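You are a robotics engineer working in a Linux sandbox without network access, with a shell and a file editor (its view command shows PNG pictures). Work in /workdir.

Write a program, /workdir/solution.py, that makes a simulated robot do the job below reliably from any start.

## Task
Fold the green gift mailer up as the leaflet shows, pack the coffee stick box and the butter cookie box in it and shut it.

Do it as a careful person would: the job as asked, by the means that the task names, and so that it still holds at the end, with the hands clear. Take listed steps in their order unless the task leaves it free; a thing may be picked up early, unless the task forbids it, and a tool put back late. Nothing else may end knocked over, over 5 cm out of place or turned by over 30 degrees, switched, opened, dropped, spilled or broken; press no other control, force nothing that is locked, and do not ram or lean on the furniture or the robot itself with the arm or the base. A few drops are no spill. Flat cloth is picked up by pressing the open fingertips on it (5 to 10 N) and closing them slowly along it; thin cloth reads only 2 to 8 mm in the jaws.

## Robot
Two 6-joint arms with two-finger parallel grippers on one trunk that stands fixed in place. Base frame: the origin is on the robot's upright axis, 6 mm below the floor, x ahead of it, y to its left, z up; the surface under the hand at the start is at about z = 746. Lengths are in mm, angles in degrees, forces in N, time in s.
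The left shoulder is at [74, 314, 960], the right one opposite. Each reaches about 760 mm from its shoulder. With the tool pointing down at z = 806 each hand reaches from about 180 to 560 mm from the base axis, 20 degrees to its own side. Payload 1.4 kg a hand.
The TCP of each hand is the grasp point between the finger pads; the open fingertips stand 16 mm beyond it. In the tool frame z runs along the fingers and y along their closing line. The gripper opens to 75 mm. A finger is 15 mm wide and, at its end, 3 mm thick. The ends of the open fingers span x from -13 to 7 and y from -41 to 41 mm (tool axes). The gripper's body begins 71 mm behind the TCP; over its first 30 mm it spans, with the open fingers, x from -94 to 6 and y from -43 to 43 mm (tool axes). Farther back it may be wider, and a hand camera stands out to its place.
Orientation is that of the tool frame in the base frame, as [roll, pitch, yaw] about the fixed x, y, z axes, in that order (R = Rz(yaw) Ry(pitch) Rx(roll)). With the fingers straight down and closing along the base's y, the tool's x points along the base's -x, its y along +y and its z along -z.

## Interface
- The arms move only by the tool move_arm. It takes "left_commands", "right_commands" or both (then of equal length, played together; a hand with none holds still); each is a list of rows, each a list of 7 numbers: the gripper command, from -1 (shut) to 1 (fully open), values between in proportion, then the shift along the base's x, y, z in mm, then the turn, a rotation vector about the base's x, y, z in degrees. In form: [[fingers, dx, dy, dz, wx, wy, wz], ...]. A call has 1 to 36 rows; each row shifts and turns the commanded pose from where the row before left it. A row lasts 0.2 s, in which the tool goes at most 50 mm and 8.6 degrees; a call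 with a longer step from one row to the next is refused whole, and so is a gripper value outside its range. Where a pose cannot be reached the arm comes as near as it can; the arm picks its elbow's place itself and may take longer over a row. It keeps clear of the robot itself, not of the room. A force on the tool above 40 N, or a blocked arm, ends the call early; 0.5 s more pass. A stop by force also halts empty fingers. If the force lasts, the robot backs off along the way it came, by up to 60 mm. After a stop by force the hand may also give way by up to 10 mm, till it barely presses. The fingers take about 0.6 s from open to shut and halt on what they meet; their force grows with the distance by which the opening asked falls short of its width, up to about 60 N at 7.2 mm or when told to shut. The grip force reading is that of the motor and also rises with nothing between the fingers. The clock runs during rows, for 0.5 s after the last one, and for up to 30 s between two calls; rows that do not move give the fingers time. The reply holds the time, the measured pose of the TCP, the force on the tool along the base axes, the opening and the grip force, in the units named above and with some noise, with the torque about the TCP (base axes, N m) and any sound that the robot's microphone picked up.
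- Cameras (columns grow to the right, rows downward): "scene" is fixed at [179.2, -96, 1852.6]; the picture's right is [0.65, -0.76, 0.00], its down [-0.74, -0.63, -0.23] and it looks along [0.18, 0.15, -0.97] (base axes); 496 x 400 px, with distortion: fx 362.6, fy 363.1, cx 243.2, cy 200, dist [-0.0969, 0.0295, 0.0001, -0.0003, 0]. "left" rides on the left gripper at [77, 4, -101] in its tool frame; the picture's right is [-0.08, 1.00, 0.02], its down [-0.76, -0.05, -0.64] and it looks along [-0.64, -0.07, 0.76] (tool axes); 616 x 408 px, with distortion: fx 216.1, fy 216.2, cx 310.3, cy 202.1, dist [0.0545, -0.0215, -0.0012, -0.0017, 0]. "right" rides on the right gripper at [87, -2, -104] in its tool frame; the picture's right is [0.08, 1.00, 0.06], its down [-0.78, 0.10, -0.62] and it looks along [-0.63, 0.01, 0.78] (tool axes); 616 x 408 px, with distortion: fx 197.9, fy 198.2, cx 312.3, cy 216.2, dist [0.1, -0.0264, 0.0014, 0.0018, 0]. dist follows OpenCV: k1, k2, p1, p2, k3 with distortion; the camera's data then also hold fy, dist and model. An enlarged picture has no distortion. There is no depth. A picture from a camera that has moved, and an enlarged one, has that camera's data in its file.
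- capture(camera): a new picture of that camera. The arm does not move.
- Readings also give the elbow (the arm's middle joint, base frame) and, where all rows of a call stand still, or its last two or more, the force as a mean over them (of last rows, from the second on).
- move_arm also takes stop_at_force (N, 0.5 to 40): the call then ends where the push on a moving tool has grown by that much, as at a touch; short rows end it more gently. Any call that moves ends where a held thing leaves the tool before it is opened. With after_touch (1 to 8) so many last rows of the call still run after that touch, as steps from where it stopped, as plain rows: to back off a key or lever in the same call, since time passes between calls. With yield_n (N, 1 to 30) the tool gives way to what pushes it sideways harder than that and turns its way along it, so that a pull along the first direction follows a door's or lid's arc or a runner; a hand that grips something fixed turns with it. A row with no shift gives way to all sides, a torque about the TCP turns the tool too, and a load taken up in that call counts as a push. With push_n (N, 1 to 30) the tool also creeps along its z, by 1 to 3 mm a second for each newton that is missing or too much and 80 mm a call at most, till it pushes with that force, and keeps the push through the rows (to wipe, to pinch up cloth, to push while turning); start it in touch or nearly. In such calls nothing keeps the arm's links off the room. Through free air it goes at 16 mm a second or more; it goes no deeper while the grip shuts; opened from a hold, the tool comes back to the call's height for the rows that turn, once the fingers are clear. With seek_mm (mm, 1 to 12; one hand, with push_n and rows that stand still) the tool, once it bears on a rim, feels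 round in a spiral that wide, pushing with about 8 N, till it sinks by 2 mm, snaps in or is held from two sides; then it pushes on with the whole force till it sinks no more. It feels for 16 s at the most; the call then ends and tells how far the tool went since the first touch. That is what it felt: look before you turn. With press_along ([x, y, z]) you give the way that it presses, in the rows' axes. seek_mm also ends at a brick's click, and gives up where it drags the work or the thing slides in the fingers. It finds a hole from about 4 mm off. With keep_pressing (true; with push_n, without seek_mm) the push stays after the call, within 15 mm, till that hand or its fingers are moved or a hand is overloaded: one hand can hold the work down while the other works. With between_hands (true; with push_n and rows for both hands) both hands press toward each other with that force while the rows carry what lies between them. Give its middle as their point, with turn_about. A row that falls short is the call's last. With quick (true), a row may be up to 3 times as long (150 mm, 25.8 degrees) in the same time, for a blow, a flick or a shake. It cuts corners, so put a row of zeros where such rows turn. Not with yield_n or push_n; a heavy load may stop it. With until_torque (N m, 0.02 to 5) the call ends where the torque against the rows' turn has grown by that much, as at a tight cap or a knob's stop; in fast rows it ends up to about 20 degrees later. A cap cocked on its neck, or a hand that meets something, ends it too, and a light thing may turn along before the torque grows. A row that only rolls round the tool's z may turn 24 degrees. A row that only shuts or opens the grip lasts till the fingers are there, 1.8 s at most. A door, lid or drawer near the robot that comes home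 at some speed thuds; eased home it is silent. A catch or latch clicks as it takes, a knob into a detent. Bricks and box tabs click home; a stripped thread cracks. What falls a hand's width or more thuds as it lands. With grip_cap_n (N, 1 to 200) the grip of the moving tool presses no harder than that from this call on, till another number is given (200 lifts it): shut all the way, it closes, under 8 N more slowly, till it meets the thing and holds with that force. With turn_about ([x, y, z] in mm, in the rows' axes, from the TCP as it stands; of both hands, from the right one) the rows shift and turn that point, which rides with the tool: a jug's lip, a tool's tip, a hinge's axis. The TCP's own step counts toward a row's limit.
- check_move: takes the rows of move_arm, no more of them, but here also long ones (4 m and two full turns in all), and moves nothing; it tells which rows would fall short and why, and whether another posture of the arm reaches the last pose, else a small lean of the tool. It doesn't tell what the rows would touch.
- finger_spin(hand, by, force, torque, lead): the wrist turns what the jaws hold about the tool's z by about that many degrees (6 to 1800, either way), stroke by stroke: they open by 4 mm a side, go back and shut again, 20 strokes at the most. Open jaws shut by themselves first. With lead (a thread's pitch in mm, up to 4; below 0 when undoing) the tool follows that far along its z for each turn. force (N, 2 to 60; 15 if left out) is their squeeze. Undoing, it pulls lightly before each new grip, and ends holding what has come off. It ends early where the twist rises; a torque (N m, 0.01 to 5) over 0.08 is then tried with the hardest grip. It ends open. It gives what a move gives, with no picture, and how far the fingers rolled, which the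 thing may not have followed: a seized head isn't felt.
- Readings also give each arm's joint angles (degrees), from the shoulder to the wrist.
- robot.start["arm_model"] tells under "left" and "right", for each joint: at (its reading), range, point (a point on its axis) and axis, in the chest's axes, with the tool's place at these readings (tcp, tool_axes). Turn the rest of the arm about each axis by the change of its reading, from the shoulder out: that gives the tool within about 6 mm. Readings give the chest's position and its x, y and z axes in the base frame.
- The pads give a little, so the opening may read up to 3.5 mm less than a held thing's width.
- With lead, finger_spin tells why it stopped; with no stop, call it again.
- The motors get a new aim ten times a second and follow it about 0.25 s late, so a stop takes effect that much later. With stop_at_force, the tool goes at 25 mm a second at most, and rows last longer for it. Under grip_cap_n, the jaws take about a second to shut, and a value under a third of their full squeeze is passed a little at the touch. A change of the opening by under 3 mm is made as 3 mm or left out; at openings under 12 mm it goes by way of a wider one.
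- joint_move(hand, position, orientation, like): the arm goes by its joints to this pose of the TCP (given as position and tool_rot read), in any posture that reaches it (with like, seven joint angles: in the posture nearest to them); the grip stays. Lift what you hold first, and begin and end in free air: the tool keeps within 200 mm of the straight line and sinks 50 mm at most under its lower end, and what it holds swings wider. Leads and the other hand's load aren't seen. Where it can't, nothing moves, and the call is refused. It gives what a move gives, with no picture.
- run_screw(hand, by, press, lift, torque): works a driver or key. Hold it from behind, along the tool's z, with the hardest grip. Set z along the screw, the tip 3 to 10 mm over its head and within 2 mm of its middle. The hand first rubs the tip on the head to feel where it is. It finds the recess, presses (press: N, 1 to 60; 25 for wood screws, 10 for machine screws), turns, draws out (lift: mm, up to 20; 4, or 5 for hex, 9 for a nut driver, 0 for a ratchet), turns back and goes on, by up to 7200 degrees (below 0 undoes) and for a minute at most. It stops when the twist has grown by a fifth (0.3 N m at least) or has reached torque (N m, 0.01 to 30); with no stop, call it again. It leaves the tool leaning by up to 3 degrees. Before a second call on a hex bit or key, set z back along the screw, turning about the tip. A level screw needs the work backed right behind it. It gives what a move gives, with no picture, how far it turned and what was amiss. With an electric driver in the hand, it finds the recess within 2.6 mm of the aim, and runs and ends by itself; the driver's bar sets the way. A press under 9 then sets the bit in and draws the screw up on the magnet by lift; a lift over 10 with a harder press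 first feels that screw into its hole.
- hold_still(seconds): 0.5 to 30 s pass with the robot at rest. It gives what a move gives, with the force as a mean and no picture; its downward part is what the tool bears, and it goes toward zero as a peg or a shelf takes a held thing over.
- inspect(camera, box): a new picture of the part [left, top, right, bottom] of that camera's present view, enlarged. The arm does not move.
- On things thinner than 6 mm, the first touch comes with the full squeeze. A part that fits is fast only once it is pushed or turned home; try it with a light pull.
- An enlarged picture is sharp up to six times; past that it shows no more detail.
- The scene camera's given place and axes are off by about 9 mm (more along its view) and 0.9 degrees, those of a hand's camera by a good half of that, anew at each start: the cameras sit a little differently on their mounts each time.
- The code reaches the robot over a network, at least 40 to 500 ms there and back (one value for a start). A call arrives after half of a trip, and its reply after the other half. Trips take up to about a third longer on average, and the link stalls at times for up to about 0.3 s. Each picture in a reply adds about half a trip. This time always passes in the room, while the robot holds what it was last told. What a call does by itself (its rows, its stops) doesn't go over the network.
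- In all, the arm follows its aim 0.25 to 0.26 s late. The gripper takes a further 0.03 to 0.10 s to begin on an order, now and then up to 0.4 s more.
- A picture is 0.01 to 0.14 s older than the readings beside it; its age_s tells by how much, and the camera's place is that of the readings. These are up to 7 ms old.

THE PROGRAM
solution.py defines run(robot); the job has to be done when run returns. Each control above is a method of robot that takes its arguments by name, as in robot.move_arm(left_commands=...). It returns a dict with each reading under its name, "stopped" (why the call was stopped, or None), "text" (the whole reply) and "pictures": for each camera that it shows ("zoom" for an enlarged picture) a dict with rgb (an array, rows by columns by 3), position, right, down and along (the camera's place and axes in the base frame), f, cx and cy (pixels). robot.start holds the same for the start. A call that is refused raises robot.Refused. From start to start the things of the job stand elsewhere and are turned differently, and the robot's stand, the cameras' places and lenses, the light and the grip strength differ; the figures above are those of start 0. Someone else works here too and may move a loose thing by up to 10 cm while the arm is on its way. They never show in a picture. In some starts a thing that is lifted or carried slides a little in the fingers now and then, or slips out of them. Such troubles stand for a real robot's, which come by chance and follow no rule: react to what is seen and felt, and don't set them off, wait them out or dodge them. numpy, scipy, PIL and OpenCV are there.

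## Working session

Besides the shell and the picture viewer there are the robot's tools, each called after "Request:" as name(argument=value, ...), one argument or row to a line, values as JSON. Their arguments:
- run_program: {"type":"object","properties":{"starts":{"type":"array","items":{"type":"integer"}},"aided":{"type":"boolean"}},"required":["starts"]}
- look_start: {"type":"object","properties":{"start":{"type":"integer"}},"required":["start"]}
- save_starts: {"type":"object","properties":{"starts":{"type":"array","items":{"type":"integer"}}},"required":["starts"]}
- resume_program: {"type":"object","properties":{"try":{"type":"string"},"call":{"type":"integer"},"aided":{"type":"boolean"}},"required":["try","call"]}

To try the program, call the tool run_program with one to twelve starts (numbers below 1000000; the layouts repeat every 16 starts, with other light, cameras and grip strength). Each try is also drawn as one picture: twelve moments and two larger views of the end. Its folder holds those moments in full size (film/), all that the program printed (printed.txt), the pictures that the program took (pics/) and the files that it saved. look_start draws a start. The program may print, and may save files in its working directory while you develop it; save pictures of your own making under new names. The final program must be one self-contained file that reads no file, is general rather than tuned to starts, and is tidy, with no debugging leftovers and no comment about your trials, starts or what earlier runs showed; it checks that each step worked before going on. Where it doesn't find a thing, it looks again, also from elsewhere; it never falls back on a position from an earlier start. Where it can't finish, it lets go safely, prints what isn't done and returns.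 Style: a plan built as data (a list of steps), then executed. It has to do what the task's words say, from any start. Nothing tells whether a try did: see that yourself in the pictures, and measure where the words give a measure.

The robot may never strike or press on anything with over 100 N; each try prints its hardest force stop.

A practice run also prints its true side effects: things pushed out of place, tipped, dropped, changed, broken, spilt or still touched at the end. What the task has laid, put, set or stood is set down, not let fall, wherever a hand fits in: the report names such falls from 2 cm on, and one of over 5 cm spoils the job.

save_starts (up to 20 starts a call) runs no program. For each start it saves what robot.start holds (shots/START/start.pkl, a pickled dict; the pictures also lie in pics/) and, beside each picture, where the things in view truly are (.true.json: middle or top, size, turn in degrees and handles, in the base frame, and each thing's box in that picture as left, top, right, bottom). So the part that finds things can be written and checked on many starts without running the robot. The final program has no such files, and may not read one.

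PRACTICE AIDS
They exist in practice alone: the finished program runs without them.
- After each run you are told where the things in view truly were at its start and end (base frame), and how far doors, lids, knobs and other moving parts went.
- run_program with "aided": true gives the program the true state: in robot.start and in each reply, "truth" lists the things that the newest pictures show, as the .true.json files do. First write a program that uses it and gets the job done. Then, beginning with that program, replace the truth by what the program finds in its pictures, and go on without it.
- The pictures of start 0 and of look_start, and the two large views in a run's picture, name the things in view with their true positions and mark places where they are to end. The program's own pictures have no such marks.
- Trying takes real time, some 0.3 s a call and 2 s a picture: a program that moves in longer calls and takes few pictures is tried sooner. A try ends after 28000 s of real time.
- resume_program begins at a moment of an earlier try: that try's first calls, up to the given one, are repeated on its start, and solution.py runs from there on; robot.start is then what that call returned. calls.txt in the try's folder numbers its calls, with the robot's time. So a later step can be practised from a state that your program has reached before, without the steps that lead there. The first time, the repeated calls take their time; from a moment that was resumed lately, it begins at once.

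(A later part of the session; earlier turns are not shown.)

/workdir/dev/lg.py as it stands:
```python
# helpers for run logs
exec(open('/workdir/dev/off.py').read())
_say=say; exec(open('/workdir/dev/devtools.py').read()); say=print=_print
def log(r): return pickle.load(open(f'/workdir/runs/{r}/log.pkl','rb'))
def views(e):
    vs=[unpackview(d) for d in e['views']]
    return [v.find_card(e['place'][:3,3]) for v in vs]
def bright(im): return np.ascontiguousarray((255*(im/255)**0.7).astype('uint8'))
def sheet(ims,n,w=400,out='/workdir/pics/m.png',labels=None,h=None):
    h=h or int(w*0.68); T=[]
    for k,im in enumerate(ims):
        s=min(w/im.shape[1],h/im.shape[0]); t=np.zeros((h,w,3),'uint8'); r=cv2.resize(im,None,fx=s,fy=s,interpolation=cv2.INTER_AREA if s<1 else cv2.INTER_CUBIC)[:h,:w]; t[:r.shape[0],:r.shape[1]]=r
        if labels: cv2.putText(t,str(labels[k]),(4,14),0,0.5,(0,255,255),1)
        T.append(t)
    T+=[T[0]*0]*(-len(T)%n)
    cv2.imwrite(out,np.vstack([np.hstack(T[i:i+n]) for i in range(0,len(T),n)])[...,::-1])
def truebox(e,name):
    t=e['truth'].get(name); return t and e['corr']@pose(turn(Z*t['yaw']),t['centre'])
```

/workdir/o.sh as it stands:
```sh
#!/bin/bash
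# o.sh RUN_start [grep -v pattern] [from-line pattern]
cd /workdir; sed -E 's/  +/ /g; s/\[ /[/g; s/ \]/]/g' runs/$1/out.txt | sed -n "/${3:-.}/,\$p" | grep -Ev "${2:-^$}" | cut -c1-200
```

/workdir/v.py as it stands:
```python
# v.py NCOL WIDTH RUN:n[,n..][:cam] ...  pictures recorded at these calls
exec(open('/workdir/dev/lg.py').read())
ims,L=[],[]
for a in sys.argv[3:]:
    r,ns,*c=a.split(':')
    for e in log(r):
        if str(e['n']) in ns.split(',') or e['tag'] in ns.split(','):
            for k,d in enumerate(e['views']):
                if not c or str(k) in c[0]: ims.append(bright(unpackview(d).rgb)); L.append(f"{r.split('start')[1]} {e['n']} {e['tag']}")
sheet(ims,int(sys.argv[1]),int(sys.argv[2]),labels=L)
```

Request:
run_program(
  starts=[0,2,3,4,9,11,12,34],
  aided=true,
)

```text
start 0: the program ran to its end; ended at 1040 s after 902 calls; force stops 0; side effects: none; picture: runs/049_start0/film.png
truly, at the start (base frame, mm): green gift mailer middle [480.0, 100.0, 747.0], turned -78.0 degrees; coffee stick box middle [521.0, 375.0, 755.0], turned 156.0 degrees; green gift mailer inside top [484.0, 101.0, 749.0], turned -78.0 degrees; butter cookie box middle [474.0, -286.0, 755.0], turned 88.0 degrees; yellow station plug middle [554.0, -466.0, 751.0], turned 86.0 degrees; red station plug middle [557.0, -431.0, 751.0], turned 86.0 degrees; purple station plug middle [552.0, -501.0, 751.0], turned 86.0 degrees; green gift mailer left inner wall middle [442.0, 285.0, 747.0], turned to 0.0 degrees (shut 90.0, open 0.0); blue station plug middle [617.0, 521.0, 751.0], turned -95.0 degrees; green station plug middle [611.0, 460.0, 751.0], turned -75.0 degrees; green gift mailer left wall top middle [449.0, 252.0, 747.0], turned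 to 0.0 degrees (shut 90.0, open 0.0); green gift mailer left outer wall middle [456.0, 218.0, 747.0], turned to -0.0 degrees (shut 90.0, open 0.0); green gift mailer left front ear middle [376.0, 190.0, 747.0], turned to -0.0 degrees (shut 90.0, open 0.0)
truly, at the end (base frame, mm): green gift mailer middle [408.0, -9.0, 747.0], turned -89.0 degrees; coffee stick box middle [416.0, -9.0, 758.0], turned 89.0 degrees; green gift mailer inside top [412.0, -9.0, 749.0], turned -89.0 degrees; butter cookie box middle [419.0, -7.0, 777.0], turned -90.0 degrees; green gift mailer right lid wing middle [465.0, -108.0, 863.0], turned to 0.2 degrees (shut 90.0, open 0.0); green gift mailer right wall top middle [409.0, -94.0, 811.0], turned to 80.9 degrees (shut 90.0, open 0.0); green gift mailer left lid wing middle [463.0, 92.0, 863.0], turned to -1.3 degrees (shut 90.0, open 0.0); green gift mailer left wall top middle [407.0, 77.0, 811.0], turned to 81.9 degrees (shut 90.0, open 0.0); green gift mailer right outer wall middle [409.0, -97.0, 779.0], turned to 89.6 degrees (shut 90.0, open 0.0); green gift mailer right inner wall middle [409.0, -90.0, 780.0], turned to 98.3 degrees (shut 90.0, open 0.0); green gift mailer tuck flap middle [466.0, -8.0, 943.0], turned to -0.4 degrees (shut 90.0, open 0.0); green gift mailer left outer wall middle [407.0, 80.0, 779.0], turned to 89.6 degrees (shut 90.0, open 0.0); green gift mailer left inner wall middle [407.0, 73.0, 780.0], turned to 97.4 degrees (shut 90.0, open 0.0); green gift mailer lid middle [464.0, -8.0, 863.0], turned to -0.7 degrees (shut 90.0, open 0.0); green gift mailer front wall middle [353.0, -9.0, 778.0], turned to 89.2 degrees (shut 90.0, open 0.0); green gift mailer back wall middle [462.0, -8.0, 779.0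], turned to 89.4 degrees (shut 90.0, open 0.0)
truly, parts that move: green gift mailer left inner wall turns from 90 (shut) to 0 (open) degrees: 0 at the start, 0 to 108.8 on the way, 97.4 at the end; green gift mailer left wall top turns from 90 (shut) to 0 (open) degrees: 0 at the start, -0.1 to 98.9 on the way, 81.9 at the end; green gift mailer left outer wall turns from 90 (shut) to 0 (open) degrees: -0 at the start, -0 to 90.5 on the way, 89.6 at the end; green gift mailer left front ear turns from 90 (shut) to 0 (open) degrees: -0 at the start, -69.2 to 158.3 on the way, 89.5 at the end; green gift mailer left back ear turns from 90 (shut) to 0 (open) degrees: 0 at the start, 0 to 172 on the way, 89.5 at the end; green gift mailer front wall turns from 90 (shut) to 0 (open) degrees: 0 at the start, 0 to 158.4 on the way, 89.2 at the end; green gift mailer right front ear turns from 90 (shut) to 0 (open) degrees: -0 at the start, -69.2 to 156.7 on the way, 89.5 at the end; green gift mailer right outer wall turns from 90 (shut) to 0 (open) degrees: -0 at the start, -0.3 to 90.4 on the way, 89.6 at the end

start 2: the program ran to its end; ended at 157 s after 95 calls; force stops 0; side effects: the hand isn't clear of gift coffee; picture: runs/049_start2/film.png
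truly, at the start (base frame, mm): green gift mailer middle [324.0, 22.0, 738.0], turned -109.0 degrees; coffee stick box middle [399.0, 351.0, 746.0], turned 67.0 degrees; green gift mailer inside top [327.0, 21.0, 740.0], turned -109.0 degrees; butter cookie box middle [390.0, -252.0, 746.0], turned 15.0 degrees; green gift mailer left front ear middle [279.0, 152.0, 738.0], turned to -0.0 degrees (shut 90.0, open 0.0); green gift mailer left outer wall middle [363.0, 136.0, 738.0], turned to -0.0 degrees (shut 90.0, open 0.0); green gift mailer left wall top middle [374.0, 169.0, 738.0], turned to 0.0 degrees (shut 90.0, open 0.0); green gift mailer front wall middle [243.0, 50.0, 738.0], turned to 0.0 degrees (shut 90.0, open 0.0); green gift mailer left inner wall middle [385.0, 201.0, 738.0], turned to 0.0 degrees (shut 90.0, open 0.0); red station plug middle [418.0, -455.0, 742.0], turned 83.0 degrees; yellow station plug middle [414.0, -490.0, 742.0], turned 83.0 degrees; purple station plug middle [409.0, -524.0, 742.0], turned 83.0 degrees; green gift mailer left back ear middle [438.0, 98.0, 738.0], turned to 0.0 degrees (shut 90.0, open 0.0); green gift mailer back wall middle [405.0, -5.0, 738.0], turned to -0.0 degrees (shut 90.0, open 0.0); green gift mailer right front ear middle [209.0, -53.0, 738.0], turned to -0.0 degrees (shut 90.0, open 0.0); green gift mailer right outer wall middle [285.0, -91.0, 738.0], turned to -0.0 degrees (shut 90.0, open 0.0)
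truly, at the end (base frame, mm): green gift mailer middle [324.0, 22.0, 738.0], turned -109.0 degrees; coffee stick box middle [420.0, 352.0, 746.0], turned 0.0 degrees; green gift mailer inside top [327.0, 21.0, 740.0], turned -109.0 degrees; butter cookie box middle [390.0, -252.0, 746.0], turned 15.0 degrees; green station plug middle [545.0, 418.0, 743.0], turned 92.0 degrees; green gift mailer left inner wall middle [385.0, 201.0, 738.0], turned to 0.0 degrees (shut 90.0, open 0.0); green gift mailer left wall top middle [374.0, 169.0, 738.0], turned to 0.0 degrees (shut 90.0, open 0.0); green gift mailer left outer wall middle [363.0, 136.0, 738.0], turned to -0.0 degrees (shut 90.0, open 0.0); blue station plug middle [549.0, 543.0, 742.0], turned -128.0 degrees; green gift mailer right inner wall middle [262.0, -157.0, 738.0], turned to 0.0 degrees (shut 90.0, open 0.0); green gift mailer right wall top middle [274.0, -124.0, 738.0], turned to 0.0 degrees (shut 90.0, open 0.0); green gift mailer right back ear middle [368.0, -108.0, 738.0], turned to 0.0 degrees (shut 90.0, open 0.0); green gift mailer left front ear middle [279.0, 152.0, 738.0], turned to -0.0 degrees (shut 90.0, open 0.0); green gift mailer right outer wall middle [285.0, -91.0, 738.0], turned to -0.0 degrees (shut 90.0, open 0.0); green gift mailer left back ear middle [438.0, 98.0, 738.0], turned to 0.0 degrees (shut 90.0, open 0.0); green gift mailer right lid wing middle [452.0, -127.0, 738.0], turned to 0.0 degrees (shut 90.0, open 0.0)
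truly, parts that move: green gift mailer left front ear turns from 90 (shut) to 0 (open) degrees: -0 at the start, -0 to -0 on the way, -0 at the end; green gift mailer left outer wall turns from 90 (shut) to 0 (open) degrees: -0 at the start, -0 to -0 on the way, -0 at the end; green gift mailer left wall top turns from 90 (shut) to 0 (open) degrees: 0 at the start, 0 to 0 on the way, 0 at the end; green gift mailer front wall turns from 90 (shut) to 0 (open) degrees: 0 at the start, 0 to 0 on the way, 0 at the end; green gift mailer left inner wall turns from 90 (shut) to 0 (open) degrees: 0 at the start, 0 to 0 on the way, 0 at the end; green gift mailer left back ear turns from 90 (shut) to 0 (open) degrees: 0 at the start, 0 to 0 on the way, 0 at the end; green gift mailer back wall turns from 90 (shut) to 0 (open) degrees: -0 at the start, -0 to -0 on the way, -0 at the end; green gift mailer right front ear turns from 90 (shut) to 0 (open) degrees: -0 at the start, -0 to -0 on the way, -0 at the end

start 3: the program ran to its end; ended at 769 s after 641 calls; force stops 0; side effects: gift mailer left side is still touched; gift mailer left inner is still touched; picture: runs/049_start3/film.png
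truly, at the start (base frame, mm): green gift mailer middle [380.0, 197.0, 740.0], turned -83.0 degrees; coffee stick box middle [462.0, 466.0, 748.0], turned -170.0 degrees; green gift mailer inside top [384.0, 197.0, 741.0], turned -83.0 degrees; butter cookie box middle [526.0, -121.0, 748.0], turned 44.0 degrees; green gift mailer left inner wall middle [358.0, 384.0, 740.0], turned to 0.0 degrees (shut 90.0, open 0.0); green gift mailer left wall top middle [362.0, 350.0, 740.0], turned to 0.0 degrees (shut 90.0, open 0.0); green gift mailer left outer wall middle [366.0, 316.0, 740.0], turned to -0.0 degrees (shut 90.0, open 0.0); green gift mailer left front ear middle [284.0, 295.0, 740.0], turned to -0.0 degrees (shut 90.0, open 0.0); green gift mailer left back ear middle [451.0, 314.0, 740.0], turned to 0.0 degrees (shut 90.0, open 0.0); green gift mailer left lid wing middle [537.0, 316.0, 740.0], turned to 0.0 degrees (shut 90.0, open 0.0); green gift mailer front wall middle [295.0, 187.0, 740.0], turned to 0.0 degrees (shut 90.0, open 0.0); green gift mailer back wall middle [465.0, 207.0, 740.0], turned to -0.0 degrees (shut 90.0, open 0.0); green station plug middle [522.0, 623.0, 744.0], turned 148.0 degrees; blue station plug middle [489.0, 665.0, 744.0], turned -83.0 degrees; green gift mailer lid middle [548.0, 217.0, 740.0], turned to -0.0 degrees (shut 90.0, open 0.0); yellow station plug middle [611.0, -332.0, 744.0], turned 97.0 degrees
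truly, at the end (base frame, mm): green gift mailer middle [389.0, 19.0, 741.0], turned -84.0 degrees; coffee stick box middle [365.0, 475.0, 748.0], turned -179.0 degrees; green gift mailer inside top [393.0, 20.0, 743.0], turned -84.0 degrees; butter cookie box middle [401.0, -356.0, 748.0], turned 91.0 degrees; green gift mailer left inner wall middle [380.0, 101.0, 774.0], turned to 108.5 degrees (shut 90.0, open 0.0); green gift mailer left outer wall middle [379.0, 107.0, 772.0], turned to 89.9 degrees (shut 90.0, open 0.0); green gift mailer left front ear middle [347.0, 101.0, 772.0], turned to 89.5 degrees (shut 90.0, open 0.0); green gift mailer left wall top middle [379.0, 105.0, 804.0], turned to 71.7 degrees (shut 90.0, open 0.0); green gift mailer left back ear middle [414.0, 108.0, 773.0], turned to 89.5 degrees (shut 90.0, open 0.0); green gift mailer front wall middle [333.0, 13.0, 772.0], turned to 85.7 degrees (shut 90.0, open 0.0); green gift mailer left lid wing middle [448.0, 128.0, 854.0], turned to -1.2 degrees (shut 90.0, open 0.0); green gift mailer back wall middle [447.0, 26.0, 772.0], turned to 82.0 degrees (shut 90.0, open 0.0); green gift mailer right inner wall middle [410.0, -169.0, 745.0], turned to 0.0 degrees (shut 90.0, open 0.0); green gift mailer lid middle [459.0, 29.0, 855.0], turned to -0.7 degrees (shut 90.0, open 0.0); green gift mailer right wall top middle [406.0, -135.0, 744.0], turned to -0.1 degrees (shut 90.0, open 0.0); green gift mailer right lid wing middle [470.0, -71.0, 857.0], turned to 0.5 degrees (shut 90.0, open 0.0)
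truly, parts that move: green gift mailer left inner wall turns from 90 (shut) to 0 (open) degrees: 0 at the start, 0 to 110 on the way, 108.5 at the end; green gift mailer left wall top turns from 90 (shut) to 0 (open) degrees: 0 at the start, -0.1 to 98.3 on the way, 71.7 at the end; green gift mailer left outer wall turns from 90 (shut) to 0 (open) degrees: -0 at the start, -0 to 90.6 on the way, 89.9 at the end; green gift mailer left front ear turns from 90 (shut) to 0 (open) degrees: -0 at the start, -71.9 to 158.8 on the way, 89.5 at the end; green gift mailer left back ear turns from 90 (shut) to 0 (open) degrees: 0 at the start, 0 to 172 on the way, 89.5 at the end; green gift mailer left lid wing turns from 90 (shut) to 0 (open) degrees: 0 at the start, -1.2 to 0.2 on the way, -1.2 at the end; green gift mailer front wall turns from 90 (shut) to 0 (open) degrees: 0 at the start, 0 to 159.3 on the way, 85.7 at the end; green gift mailer back wall turns from 90 (shut) to 0 (open) degrees: -0 at the start, -0 to 87.7 on the way, 82 at the end

start 4: the program ran to its end; ended at 398 s after 271 calls; force stops 0; side effects: the hand isn't clear of gift mailer; picture: runs/049_start4/film.png
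truly, at the start (base frame, mm): green gift mailer middle [328.0, 38.0, 740.0], turned -90.0 degrees; coffee stick box middle [492.0, 309.0, 748.0], turned 90.0 degrees; green gift mailer inside top [332.0, 38.0, 742.0], turned -90.0 degrees; butter cookie box middle [367.0, -337.0, 748.0], turned 21.0 degrees; green gift mailer right wall top middle [329.0, -117.0, 740.0], turned to 0.0 degrees (shut 90.0, open 0.0); green gift mailer right inner wall middle [329.0, -151.0, 740.0], turned to 0.0 degrees (shut 90.0, open 0.0); green gift mailer right outer wall middle [329.0, -82.0, 740.0], turned to -0.0 degrees (shut 90.0, open 0.0); green gift mailer right front ear middle [244.0, -71.0, 740.0], turned to -0.0 degrees (shut 90.0, open 0.0); green gift mailer right back ear middle [413.0, -70.0, 740.0], turned to 0.0 degrees (shut 90.0, open 0.0); green gift mailer front wall middle [243.0, 38.0, 740.0], turned to 0.0 degrees (shut 90.0, open 0.0); green gift mailer back wall middle [414.0, 38.0, 740.0], turned to -0.0 degrees (shut 90.0, open 0.0); green gift mailer right lid wing middle [498.0, -62.0, 740.0], turned to 0.0 degrees (shut 90.0, open 0.0); green gift mailer lid middle [498.0, 39.0, 740.0], turned to -0.0 degrees (shut 90.0, open 0.0); green station plug middle [553.0, 442.0, 745.0], turned -99.0 degrees; blue station plug middle [586.0, 533.0, 744.0], turned -156.0 degrees; green gift mailer left front ear middle [244.0, 147.0, 740.0], turned to -0.0 degrees (shut 90.0, open 0.0)
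truly, at the end (base frame, mm): green gift mailer middle [335.0, 9.0, 740.0], turned -92.0 degrees; coffee stick box middle [492.0, 309.0, 748.0], turned 90.0 degrees; green gift mailer inside top [339.0, 8.0, 742.0], turned -92.0 degrees; butter cookie box middle [367.0, -337.0, 748.0], turned 21.0 degrees; green gift mailer front wall middle [250.0, 11.0, 740.0], turned to -0.0 degrees (shut 90.0, open 0.0); green gift mailer right front ear middle [248.0, -97.0, 740.0], turned to 0.0 degrees (shut 90.0, open 0.0); green gift mailer right outer wall middle [331.0, -111.0, 740.0], turned to 0.0 degrees (shut 90.0, open 0.0); green gift mailer left inner wall middle [342.0, 198.0, 740.0], turned to 0.1 degrees (shut 90.0, open 0.0); green gift mailer left front ear middle [255.0, 120.0, 740.0], turned to 0.0 degrees (shut 90.0, open 0.0); green gift mailer left wall top middle [341.0, 163.0, 740.0], turned to -0.1 degrees (shut 90.0, open 0.0); green gift mailer right wall top middle [330.0, -146.0, 740.0], turned to -0.0 degrees (shut 90.0, open 0.0); green gift mailer left outer wall middle [339.0, 128.0, 740.0], turned to 0.0 degrees (shut 90.0, open 0.0); green gift mailer back wall middle [421.0, 6.0, 740.0], turned to -0.0 degrees (shut 90.0, open 0.0); green gift mailer right inner wall middle [329.0, -180.0, 740.0], turned to 0.0 degrees (shut 90.0, open 0.0); green gift mailer right back ear middle [416.0, -101.0, 749.0], turned to 21.2 degrees (shut 90.0, open 0.0); green gift mailer left back ear middle [423.0, 113.0, 749.0], turned to 21.2 degrees (shut 90.0, open 0.0)
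truly, parts that move: green gift mailer right wall top turns from 90 (shut) to 0 (open) degrees: 0 at the start, -0.1 to 0 on the way, -0 at the end; green gift mailer right inner wall turns from 90 (shut) to 0 (open) degrees: 0 at the start, 0 to 0.1 on the way, 0 at the end; green gift mailer right outer wall turns from 90 (shut) to 0 (open) degrees: -0 at the start, -0 to -0 on the way, 0 at the end; green gift mailer right front ear turns from 90 (shut) to 0 (open) degrees: -0 at the start, -0 to -0 on the way, 0 at the end; green gift mailer right back ear turns from 90 (shut) to 0 (open) degrees: 0 at the start, 0 to 47.1 on the way, 21.2 at the end; green gift mailer front wall turns from 90 (shut) to 0 (open) degrees: 0 at the start, 0 to 0 on the way, -0 at the end; green gift mailer back wall turns from 90 (shut) to 0 (open) degrees: -0 at the start, -0 to -0 on the way, -0 at the end; green gift mailer right lid wing turns from 90 (shut) to 0 (open) degrees: 0 at the start, 0 to 0 on the way, 0 at the end

start 9: the program ran to its end; ended at 1384 s after 920 calls; force stops 0; side effects: none; picture: runs/049_start9/film.png
truly, at the start (base frame, mm): green gift mailer middle [396.0, -95.0, 751.0], turned -136.0 degrees; coffee stick box middle [444.0, 147.0, 759.0], turned -47.0 degrees; green gift mailer inside top [399.0, -98.0, 753.0], turned -136.0 degrees; butter cookie box middle [293.0, -418.0, 759.0], turned 104.0 degrees; green gift mailer right back ear middle [377.0, -231.0, 751.0], turned to 0.0 degrees (shut 90.0, open 0.0); green gift mailer front wall middle [337.0, -33.0, 751.0], turned to 0.0 degrees (shut 90.0, open 0.0); green gift mailer right wall top middle [285.0, -202.0, 751.0], turned to 0.0 degrees (shut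 90.0, open 0.0); green gift mailer right inner wall middle [260.0, -226.0, 751.0], turned to 0.0 degrees (shut 90.0, open 0.0); green gift mailer right outer wall middle [310.0, -178.0, 751.0], turned to -0.0 degrees (shut 90.0, open 0.0); green gift mailer right lid wing middle [442.0, -286.0, 751.0], turned to 0.0 degrees (shut 90.0, open 0.0); green gift mailer right front ear middle [260.0, -110.0, 751.0], turned to -0.0 degrees (shut 90.0, open 0.0); green gift mailer left front ear middle [416.0, 41.0, 751.0], turned to -0.0 degrees (shut 90.0, open 0.0); green gift mailer back wall middle [456.0, -156.0, 751.0], turned to -0.0 degrees (shut 90.0, open 0.0); green gift mailer lid middle [514.0, -217.0, 751.0], turned to -0.0 degrees (shut 90.0, open 0.0); green gift mailer left outer wall middle [483.0, -11.0, 751.0], turned to -0.0 degrees (shut 90.0, open 0.0); green gift mailer tuck flap middle [570.0, -274.0, 751.0], turned to -0.0 degrees (shut 90.0, open 0.0)
truly, at the end (base frame, mm): green gift mailer middle [387.0, -7.0, 751.0], turned -85.0 degrees; red station plug middle [379.0, -618.0, 755.0], turned 78.0 degrees; yellow station plug middle [371.0, -652.0, 755.0], turned 78.0 degrees; purple station plug middle [364.0, -687.0, 755.0], turned 78.0 degrees; green station plug middle [568.0, 294.0, 756.0], turned 78.0 degrees; blue station plug middle [583.0, 311.0, 755.0], turned -110.0 degrees; green gift mailer right wall top middle [394.0, -91.0, 815.0], turned to 80.6 degrees (shut 90.0, open 0.0); green gift mailer left wall top middle [380.0, 78.0, 815.0], turned to 81.3 degrees (shut 90.0, open 0.0); green gift mailer right outer wall middle [395.0, -95.0, 783.0], turned to 89.6 degrees (shut 90.0, open 0.0); green gift mailer left outer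 wall middle [380.0, 82.0, 783.0], turned to 89.6 degrees (shut 90.0, open 0.0)
truly, parts that move: green gift mailer right back ear turns from 90 (shut) to 0 (open) degrees: 0 at the start, 0 to 172 on the way, 90 at the end; green gift mailer front wall turns from 90 (shut) to 0 (open) degrees: 0 at the start, 0 to 159.9 on the way, 89.3 at the end; green gift mailer right wall top turns from 90 (shut) to 0 (open) degrees: 0 at the start, -0.1 to 99.3 on the way, 80.6 at the end; green gift mailer right inner wall turns from 90 (shut) to 0 (open) degrees: 0 at the start, 0 to 106.4 on the way, 98.7 at the end; green gift mailer right outer wall turns from 90 (shut) to 0 (open) degrees: -0 at the start, -0.2 to 90.4 on the way, 89.6 at the end; green gift mailer right lid wing turns from 90 (shut) to 0 (open) degrees: 0 at the start, -0.3 to 167.9 on the way, 96.2 at the end; green gift mailer right front ear turns from 90 (shut) to 0 (open) degrees: -0 at the start, -73.8 to 156.2 on the way, 89.7 at the end; green gift mailer left front ear turns from 90 (shut) to 0 (open) degrees: -0 at the start, -73.8 to 157.6 on the way, 89.5 at the end

start 11: the program ran to its end; ended at 79 s after 64 calls; force stops 0; side effects: none; picture: runs/049_start11/film.png
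truly, at the start (base frame, mm): green gift mailer middle [467.0, 121.0, 732.0], turned -53.0 degrees; coffee stick box middle [461.0, 444.0, 740.0], turned 5.0 degrees; green gift mailer inside top [470.0, 123.0, 734.0], turned -53.0 degrees; butter cookie box middle [624.0, -179.0, 740.0], turned 99.0 degrees; green gift mailer left inner wall middle [354.0, 272.0, 732.0], turned to 0.0 degrees (shut 90.0, open 0.0); green gift mailer left wall top middle [374.0, 245.0, 732.0], turned to 0.0 degrees (shut 90.0, open 0.0); blue station plug middle [534.0, 612.0, 736.0], turned -82.0 degrees; green gift mailer left outer wall middle [395.0, 217.0, 732.0], turned to -0.0 degrees (shut 90.0, open 0.0); green gift mailer left back ear middle [469.0, 258.0, 732.0], turned to 0.0 degrees (shut 90.0, open 0.0); green gift mailer left front ear middle [335.0, 157.0, 732.0], turned to -0.0 degrees (shut 90.0, open 0.0); green station plug middle [585.0, 536.0, 736.0], turned 158.0 degrees; green gift mailer left lid wing middle [543.0, 302.0, 732.0], turned to 0.0 degrees (shut 90.0, open 0.0)
truly, at the end (base frame, mm): green gift mailer middle [467.0, 121.0, 732.0], turned -53.0 degrees; coffee stick box middle [461.0, 444.0, 740.0], turned 5.0 degrees; green gift mailer inside top [470.0, 123.0, 734.0], turned -53.0 degrees; butter cookie box middle [624.0, -179.0, 740.0], turned 99.0 degrees; green gift mailer left inner wall middle [354.0, 272.0, 732.0], turned to 0.0 degrees (shut 90.0, open 0.0); green gift mailer left wall top middle [374.0, 245.0, 732.0], turned to 0.0 degrees (shut 90.0, open 0.0); green gift mailer left outer wall middle [395.0, 217.0, 732.0], turned to -0.0 degrees (shut 90.0, open 0.0); blue station plug middle [534.0, 612.0, 736.0], turned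 -82.0 degrees; green gift mailer left back ear middle [469.0, 258.0, 732.0], turned to 0.0 degrees (shut 90.0, open 0.0); green gift mailer left front ear middle [335.0, 157.0, 732.0], turned to -0.0 degrees (shut 90.0, open 0.0); green station plug middle [585.0, 536.0, 736.0], turned 158.0 degrees; green gift mailer left lid wing middle [543.0, 302.0, 732.0], turned to 0.0 degrees (shut 90.0, open 0.0)
truly, parts that move: green gift mailer left inner wall turns from 90 (shut) to 0 (open) degrees: 0 at the start, 0 to 0 on the way, 0 at the end; green gift mailer left wall top turns from 90 (shut) to 0 (open) degrees: 0 at the start, 0 to 0 on the way, 0 at the end; green gift mailer left outer wall turns from 90 (shut) to 0 (open) degrees: -0 at the start, -0 to -0 on the way, -0 at the end; green gift mailer left back ear turns from 90 (shut) to 0 (open) degrees: 0 at the start, 0 to 0 on the way, 0 at the end; green gift mailer left front ear turns from 90 (shut) to 0 (open) degrees: -0 at the start, -0 to -0 on the way, -0 at the end; green gift mailer left lid wing turns from 90 (shut) to 0 (open) degrees: 0 at the start, 0 to 0 on the way, 0 at the end; green gift mailer back wall turns from 90 (shut) to 0 (open) degrees: -0 at the start, -0 to -0 on the way, -0 at the end; green gift mailer lid turns from 90 (shut) to 0 (open) degrees: -0 at the start, -0 to -0 on the way, -0 at the end

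start 12: the program ran to its end; ended at 1041 s after 738 calls; force stops 0; side effects: none; picture: runs/049_start12/film.png
truly, at the start (base frame, mm): green gift mailer middle [348.0, 222.0, 751.0], turned -63.0 degrees; coffee stick box middle [382.0, 553.0, 759.0], turned 104.0 degrees; green gift mailer inside top [351.0, 224.0, 753.0], turned -63.0 degrees; butter cookie box middle [454.0, -106.0, 759.0], turned 8.0 degrees; green gift mailer left outer wall middle [293.0, 329.0, 751.0], turned to -0.0 degrees (shut 90.0, open 0.0); green gift mailer left wall top middle [278.0, 360.0, 751.0], turned to 0.0 degrees (shut 90.0, open 0.0); green gift mailer left back ear middle [374.0, 357.0, 751.0], turned to 0.0 degrees (shut 90.0, open 0.0); green gift mailer left inner wall middle [262.0, 391.0, 751.0], turned to 0.0 degrees (shut 90.0, open 0.0); green gift mailer right front ear middle [322.0, 87.0, 751.0], turned to -0.0 degrees (shut 90.0, open 0.0); green gift mailer left front ear middle [223.0, 281.0, 751.0], turned to -0.0 degrees (shut 90.0, open 0.0); green gift mailer back wall middle [424.0, 261.0, 751.0], turned to -0.0 degrees (shut 90.0, open 0.0); green gift mailer front wall middle [272.0, 184.0, 751.0], turned to 0.0 degrees (shut 90.0, open 0.0); green gift mailer left lid wing middle [454.0, 388.0, 751.0], turned to 0.0 degrees (shut 90.0, open 0.0); green gift mailer right wall top middle [417.0, 84.0, 751.0], turned to 0.0 degrees (shut 90.0, open 0.0); green gift mailer right inner wall middle [433.0, 53.0, 751.0], turned to 0.0 degrees (shut 90.0, open 0.0); green gift mailer right outer wall middle [402.0, 115.0, 751.0], turned to -0.0 degrees (shut 90.0, open 0.0)
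truly, at the end (base frame, mm): green gift mailer middle [380.0, 12.0, 751.0], turned -83.0 degrees; coffee stick box middle [388.0, 13.0, 762.0], turned 97.0 degrees; green gift mailer inside top [384.0, 13.0, 753.0], turned -83.0 degrees; butter cookie box middle [415.0, -330.0, 759.0], turned -2.0 degrees; green gift mailer left lid wing middle [423.0, 118.0, 867.0], turned to -1.3 degrees (shut 90.0, open 0.0); green gift mailer left wall top middle [369.0, 97.0, 815.0], turned to 82.4 degrees (shut 90.0, open 0.0); green gift mailer right wall top middle [390.0, -72.0, 815.0], turned to 81.0 degrees (shut 90.0, open 0.0); green gift mailer right lid wing middle [447.0, -81.0, 867.0], turned to 0.5 degrees (shut 90.0, open 0.0); green gift mailer left outer wall middle [369.0, 100.0, 783.0], turned to 89.6 degrees (shut 90.0, open 0.0); green gift mailer left inner wall middle [370.0, 93.0, 784.0], turned to 96.9 degrees (shut 90.0, open 0.0); green gift mailer right outer wall middle [391.0, -76.0, 783.0], turned to 89.6 degrees (shut 90.0, open 0.0); green gift mailer right inner wall middle [390.0, -69.0, 784.0], turned to 98.3 degrees (shut 90.0, open 0.0); green gift mailer tuck flap middle [435.0, 19.0, 947.0], turned to -0.3 degrees (shut 90.0, open 0.0); green gift mailer front wall middle [326.0, 5.0, 782.0], turned to 89.2 degrees (shut 90.0, open 0.0); green gift mailer lid middle [435.0, 19.0, 867.0], turned to 0.1 degrees (shut 90.0, open 0.0); green gift mailer back wall middle [434.0, 19.0, 783.0], turned to 89.4 degrees (shut 90.0, open 0.0)
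truly, parts that move: green gift mailer left outer wall turns from 90 (shut) to 0 (open) degrees: -0 at the start, -0 to 90.9 on the way, 89.6 at the end; green gift mailer left wall top turns from 90 (shut) to 0 (open) degrees: 0 at the start, -0.1 to 98.5 on the way, 82.4 at the end; green gift mailer left back ear turns from 90 (shut) to 0 (open) degrees: 0 at the start, 0 to 172 on the way, 89.5 at the end; green gift mailer left inner wall turns from 90 (shut) to 0 (open) degrees: 0 at the start, 0 to 109.6 on the way, 96.9 at the end; green gift mailer right front ear turns from 90 (shut) to 0 (open) degrees: -0 at the start, -72.9 to 157 on the way, 89.5 at the end; green gift mailer left front ear turns from 90 (shut) to 0 (open) degrees: -0 at the start, -72.9 to 157.1 on the way, 89.5 at the end; green gift mailer back wall turns from 90 (shut) to 0 (open) degrees: -0 at the start, -0 to 89.4 on the way, 89.4 at the end; green gift mailer front wall turns from 90 (shut) to 0 (open) degrees: 0 at the start, 0 to 159.5 on the way, 89.2 at the end

start 34: the program ran to its end; ended at 1161 s after 941 calls; force stops 0; side effects: none; picture: runs/049_start34/film.png
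truly, at the start (base frame, mm): green gift mailer middle [324.0, 22.0, 738.0], turned -109.0 degrees; coffee stick box middle [399.0, 351.0, 746.0], turned 67.0 degrees; green gift mailer inside top [327.0, 21.0, 740.0], turned -109.0 degrees; butter cookie box middle [390.0, -252.0, 746.0], turned 15.0 degrees; green gift mailer left wall top middle [374.0, 169.0, 738.0], turned to 0.0 degrees (shut 90.0, open 0.0); green gift mailer left inner wall middle [385.0, 201.0, 738.0], turned to 0.0 degrees (shut 90.0, open 0.0); green gift mailer left outer wall middle [363.0, 136.0, 738.0], turned to -0.0 degrees (shut 90.0, open 0.0); green gift mailer left front ear middle [279.0, 152.0, 738.0], turned to -0.0 degrees (shut 90.0, open 0.0); green gift mailer left back ear middle [438.0, 98.0, 738.0], turned to 0.0 degrees (shut 90.0, open 0.0); green gift mailer front wall middle [243.0, 50.0, 738.0], turned to 0.0 degrees (shut 90.0, open 0.0); green gift mailer back wall middle [405.0, -5.0, 738.0], turned to -0.0 degrees (shut 90.0, open 0.0); green gift mailer left lid wing middle [517.0, 62.0, 738.0], turned to 0.0 degrees (shut 90.0, open 0.0); red station plug middle [418.0, -455.0, 742.0], turned 83.0 degrees; yellow station plug middle [414.0, -490.0, 742.0], turned 83.0 degrees; purple station plug middle [409.0, -524.0, 742.0], turned 83.0 degrees; green gift mailer lid middle [484.0, -33.0, 738.0], turned to -0.0 degrees (shut 90.0, open 0.0)
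truly, at the end (base frame, mm): green gift mailer middle [354.0, 2.0, 738.0], turned -92.0 degrees; green station plug middle [545.0, 418.0, 743.0], turned 92.0 degrees; purple station plug middle [409.0, -524.0, 742.0], turned 83.0 degrees; yellow station plug middle [414.0, -490.0, 742.0], turned 83.0 degrees; blue station plug middle [549.0, 543.0, 742.0], turned -128.0 degrees; red station plug middle [418.0, -455.0, 742.0], turned 83.0 degrees; blue station lead middle [732.0, 454.0, 741.0]; green station lead middle [748.0, 433.0, 739.0]; green gift mailer left wall top middle [357.0, 87.0, 802.0], turned to 81.3 degrees (shut 90.0, open 0.0); green gift mailer left outer wall middle [357.0, 91.0, 770.0], turned to 89.6 degrees (shut 90.0, open 0.0); green gift mailer left inner wall middle [357.0, 83.0, 771.0], turned to 98.0 degrees (shut 90.0, open 0.0); green gift mailer left lid wing middle [357.0, 77.0, 779.0], turned to 95.1 degrees (shut 90.0, open 0.0); green gift mailer right wall top middle [351.0, -83.0, 802.0], turned to 80.8 degrees (shut 90.0, open 0.0)
truly, parts that move: green gift mailer left wall top turns from 90 (shut) to 0 (open) degrees: 0 at the start, -0.1 to 98.5 on the way, 81.3 at the end; green gift mailer left inner wall turns from 90 (shut) to 0 (open) degrees: 0 at the start, 0 to 108.9 on the way, 98 at the end; green gift mailer left outer wall turns from 90 (shut) to 0 (open) degrees: -0 at the start, -0 to 90.6 on the way, 89.6 at the end; green gift mailer left front ear turns from 90 (shut) to 0 (open) degrees: -0 at the start, -71.5 to 156.8 on the way, 89.5 at the end; green gift mailer left back ear turns from 90 (shut) to 0 (open) degrees: 0 at the start, 0 to 172 on the way, 89.5 at the end; green gift mailer front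 wall turns from 90 (shut) to 0 (open) degrees: 0 at the start, 0 to 159.2 on the way, 89.2 at the end; green gift mailer back wall turns from 90 (shut) to 0 (open) degrees: -0 at the start, -0 to 91.2 on the way, 91.1 at the end; green gift mailer left lid wing turns from 90 (shut) to 0 (open) degrees: 0 at the start, -2.4 to 168.8 on the way, 95.1 at the end
```

```bash
cd /workdir; cp -r dev bak/dev_049; for s in 0 2 3 4 9 11 12 34; do echo == $s; ./o.sh 049_start$s | grep -E "TROUBLE|END|Not done|Error|goal|shut|NOTE [^N]|TOUCH|The mailer" | sed -E 's/TOUCH (l|r)[a-z]* [0-9.]+ arm \[.* (.*)\] cam \[.* (.*)\]/T\1 \2 \3/' | cut -c1-170 | tr '\n' ' '; echo; done
```

```text
== 0
[79] goal [412. 0.] 0.8 drift [-13.6 -3.5] crowding 2.32 [206] Tl -2.8 -2.9 [215] Tl -3.1 -3.1 [261] Tr -0.9 0.3 [270] Tr -0.9 -0.1 [882] TROUBLE the butter cookie box is not where it was [899] TROUBLE the butter cookie box is not to be seen [902] END real 1469 
== 2
[56] goal [376. 2.] 0.0 drift [-21.7 0.8] crowding 0.0 [60] TROUBLE the coffee stick box is not where it was [92] TROUBLE the coffee stick box is not where it was [95] END real 145 
== 3
[57] goal [412. 14.] 0.0 drift [24. -8.2] crowding 1.06 [177] Tl -2.6 -1.3 [187] Tl -2.8 -1.6 [236] Tr -1.1 -0.1 [244] Tr -1.5 -0.6 [641] END real 1050 
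== 4
[55] goal [332. 0.] -2.4 drift [-15.6 -16.8] crowding 0.77 [140] Tl -0.2 -0.3 [149] Tl -0.4 -0.3 [200] Tr -0.5 -0.3 [209] Tr -0.6 -0.5 [263] TROUBLE a move ended early: right hand out of reach, approached as far as the arm can [268] TROUBLE a move ended early: right hand out of reach, approached as far as the arm can [271] END real 387 
== 9
[57] goal [392. 0.] 0.0 drift [-9.8 2.7] crowding 0.0 [169] Tl -1.6 -1.2 [179] Tl -1.3 -0.9 [224] Tr -1.2 -0.6 [234] Tr -1.4 -0.7 [881] STEP 24 shut the lid try 1 time 1329.5 real 1949 [920] The mailer is folded, packed and shut. [920] END real 2056 
== 11
[54] goal [436. 10.] -0.0 drift [2.2 -11.1] crowding 5.6 [56] TROUBLE the butter cookie box is out of reach [61] TROUBLE the butter cookie box is out of reach [64] END real 77 
== 12
[53] goal [392. 0.] 0.0 drift [16.9 -20.] crowding 0.0 [171] Tl -1. -0.3 [181] Tl -0.8 -0.4 [228] Tr -1.3 -0.7 [236] Tr -1.3 -0.7 [718] TROUBLE the coffee stick box is not where it was [735] TROUBLE the coffee stick box is not to be seen [738] END real 1477 
== 34
[55] goal [364. 0.] 0.0 drift [-2.3 21.1] crowding 0.0 [178] Tl -0.7 0.1 [188] Tl -0.7 0. [236] Tr -0.7 1. [246] Tr -0.5 0.5 [901] STEP 24 shut the lid try 1 time 1116.1 real 1645 [941] The mailer is folded, packed and shut. [941] END real 1731 
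```

```bash
cd /workdir && python3 v.py 6 320 049_start9:920 049_start34:941 049_start0:carton 049_start2:carton 049_start12:carton; for s in 0 2 3 9 12 34; do echo == $s; ./o.sh 049_start$s | grep -E "BOX|aside" | cut -c1-100; done
```

```text
== 0
[81] aside cookie [395. -330.] 180.0 5.62
[84] BOX butter 0.47 [-83.4 -376.8 8.] err [0.4 -1. 0. 0.4] 0
[100] BOX butter 0.51 [-158.9 -402.2 8.] err [-3.2 -1.2 0. 0.6] 0
[837] BOX coffee 0.77 [110.3 382.6 8.] err [-2.2 0.7 0. 0.] 0
[854] BOX coffee 0.55 [4.5 -1. 11.] err [-1.1 -0.8 0. 0.2] 0
[865] BOX butter 0.49 [-6.6 -318.5 8.] err [-1.4 -0.1 0. 0.2] 0
[882] BOX butter -0.07 [13.2 6.5 30.] err [-5.2 2.5 0. 1.7] 0
== 2
[57] aside coffee [395. 350.] 0.0 20.62
[60] BOX coffee 0.03 [-36.3 326.9 8.] err [-8.6 0.6 0. 0.2] 0
[77] aside coffee [395. 350.] 0.0 20.62
[80] BOX coffee 0.27 [-35.6 327.8 8.] err [-7.7 -0.1 0. 0.4] 0
[92] BOX coffee -0.02 [-11.5 341.7 8.] err [3.3 -2.6 0. 0.4] 0
== 3
[58] aside coffee [395. 470.] 0.0 140.09
[62] BOX coffee 0.53 [112.7 259.3 8.] err [0.8 -1.8 0. 0.3] 0
[73] BOX coffee 0.59 [18.4 279.6 8.] err [0.1 -1.6 0. 0.1] 0
[74] aside cookie [420. -370.] 90.0 50.0
[77] BOX butter 0.61 [109. -334.2 8.] err [0.3 -1.9 0. -0.5] 0
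[91] BOX butter 0.61 [-42.6 -553.6 8.] err [-2. -2.1 0. -0.1] 0
== 9
[58] aside coffee [395. 350.] 180.0 20.62
[63] BOX coffee 0.56 [-131.4 202.5 8.] err [9. -0. 0. 0.4] 0
[75] BOX coffee 0.63 [-317.6 306.6 8.] err [-0.8 -2.5 0. 0.6] 0
[748] BOX coffee 0.64 [35.5 353. 8.] err [-0.1 -2.3 0. 0.3] 0
[764] BOX coffee 0.56 [4.5 -3. 11.] err [3.7 1.8 0. -0.2] 0
[775] BOX butter 0.43 [-121.4 -404. 8.] err [-2.1 -0.5 0. -0.7] 0
[791] BOX butter 0.53 [9.5 3. 30.] err [-3.2 1.8 0. -0.2] 0
== 12
[55] aside cookie [445. -350.] 0.0 58.52
[60] BOX butter 0.43 [-51.9 -339.8 8.] err [1.1 1.4 0. 0.7] 0
[71] BOX butter 0.43 [-186. -522.9 8.] err [3. 1.7 0. 0.3] 0
[704] BOX coffee 0.7 [51.3 534.5 8.] err [-4.3 -1.7 0. -0.9] 0
[718] BOX coffee 0.01 [3.5 2.4 11.] err [2. -0.7 0. -0.2] 0
== 34
[56] aside coffee [395. 350.] 0.0 20.62
[61] BOX coffee 0.74 [-33.3 334.7 8.] err [-0.6 -1.8 0. -0.5] 0
[75] BOX coffee 0.58 [-29.8 315.3 8.] err [1.5 -2.7 0. -0.5] 0
[76] aside cookie [395. -330.] 0.0 5.0
[79] BOX butter 0.5 [149.9 -235.8 8.] err [0.4 2.6 0. 1.1] 0
[92] BOX butter 0.47 [185.2 -332.4 8.] err [-0.1 3.8 0. -0.5] 0
[768] BOX coffee 0.6 [34.8 331.1 8.] err [-0.2 -0.1 0. 0.] 0
[785] BOX coffee 0.32 [6.5 -4. 11.] err [4.4 0.4 0. -0.2] 0
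[796] BOX butter 0.54 [51.3 -357. 8.] err [0.1 0.4 0. -0.2] 0
[810] BOX butter 0.22 [7.9 4. 30.] err [4.5 -0.4 0. 0.4] 0
```

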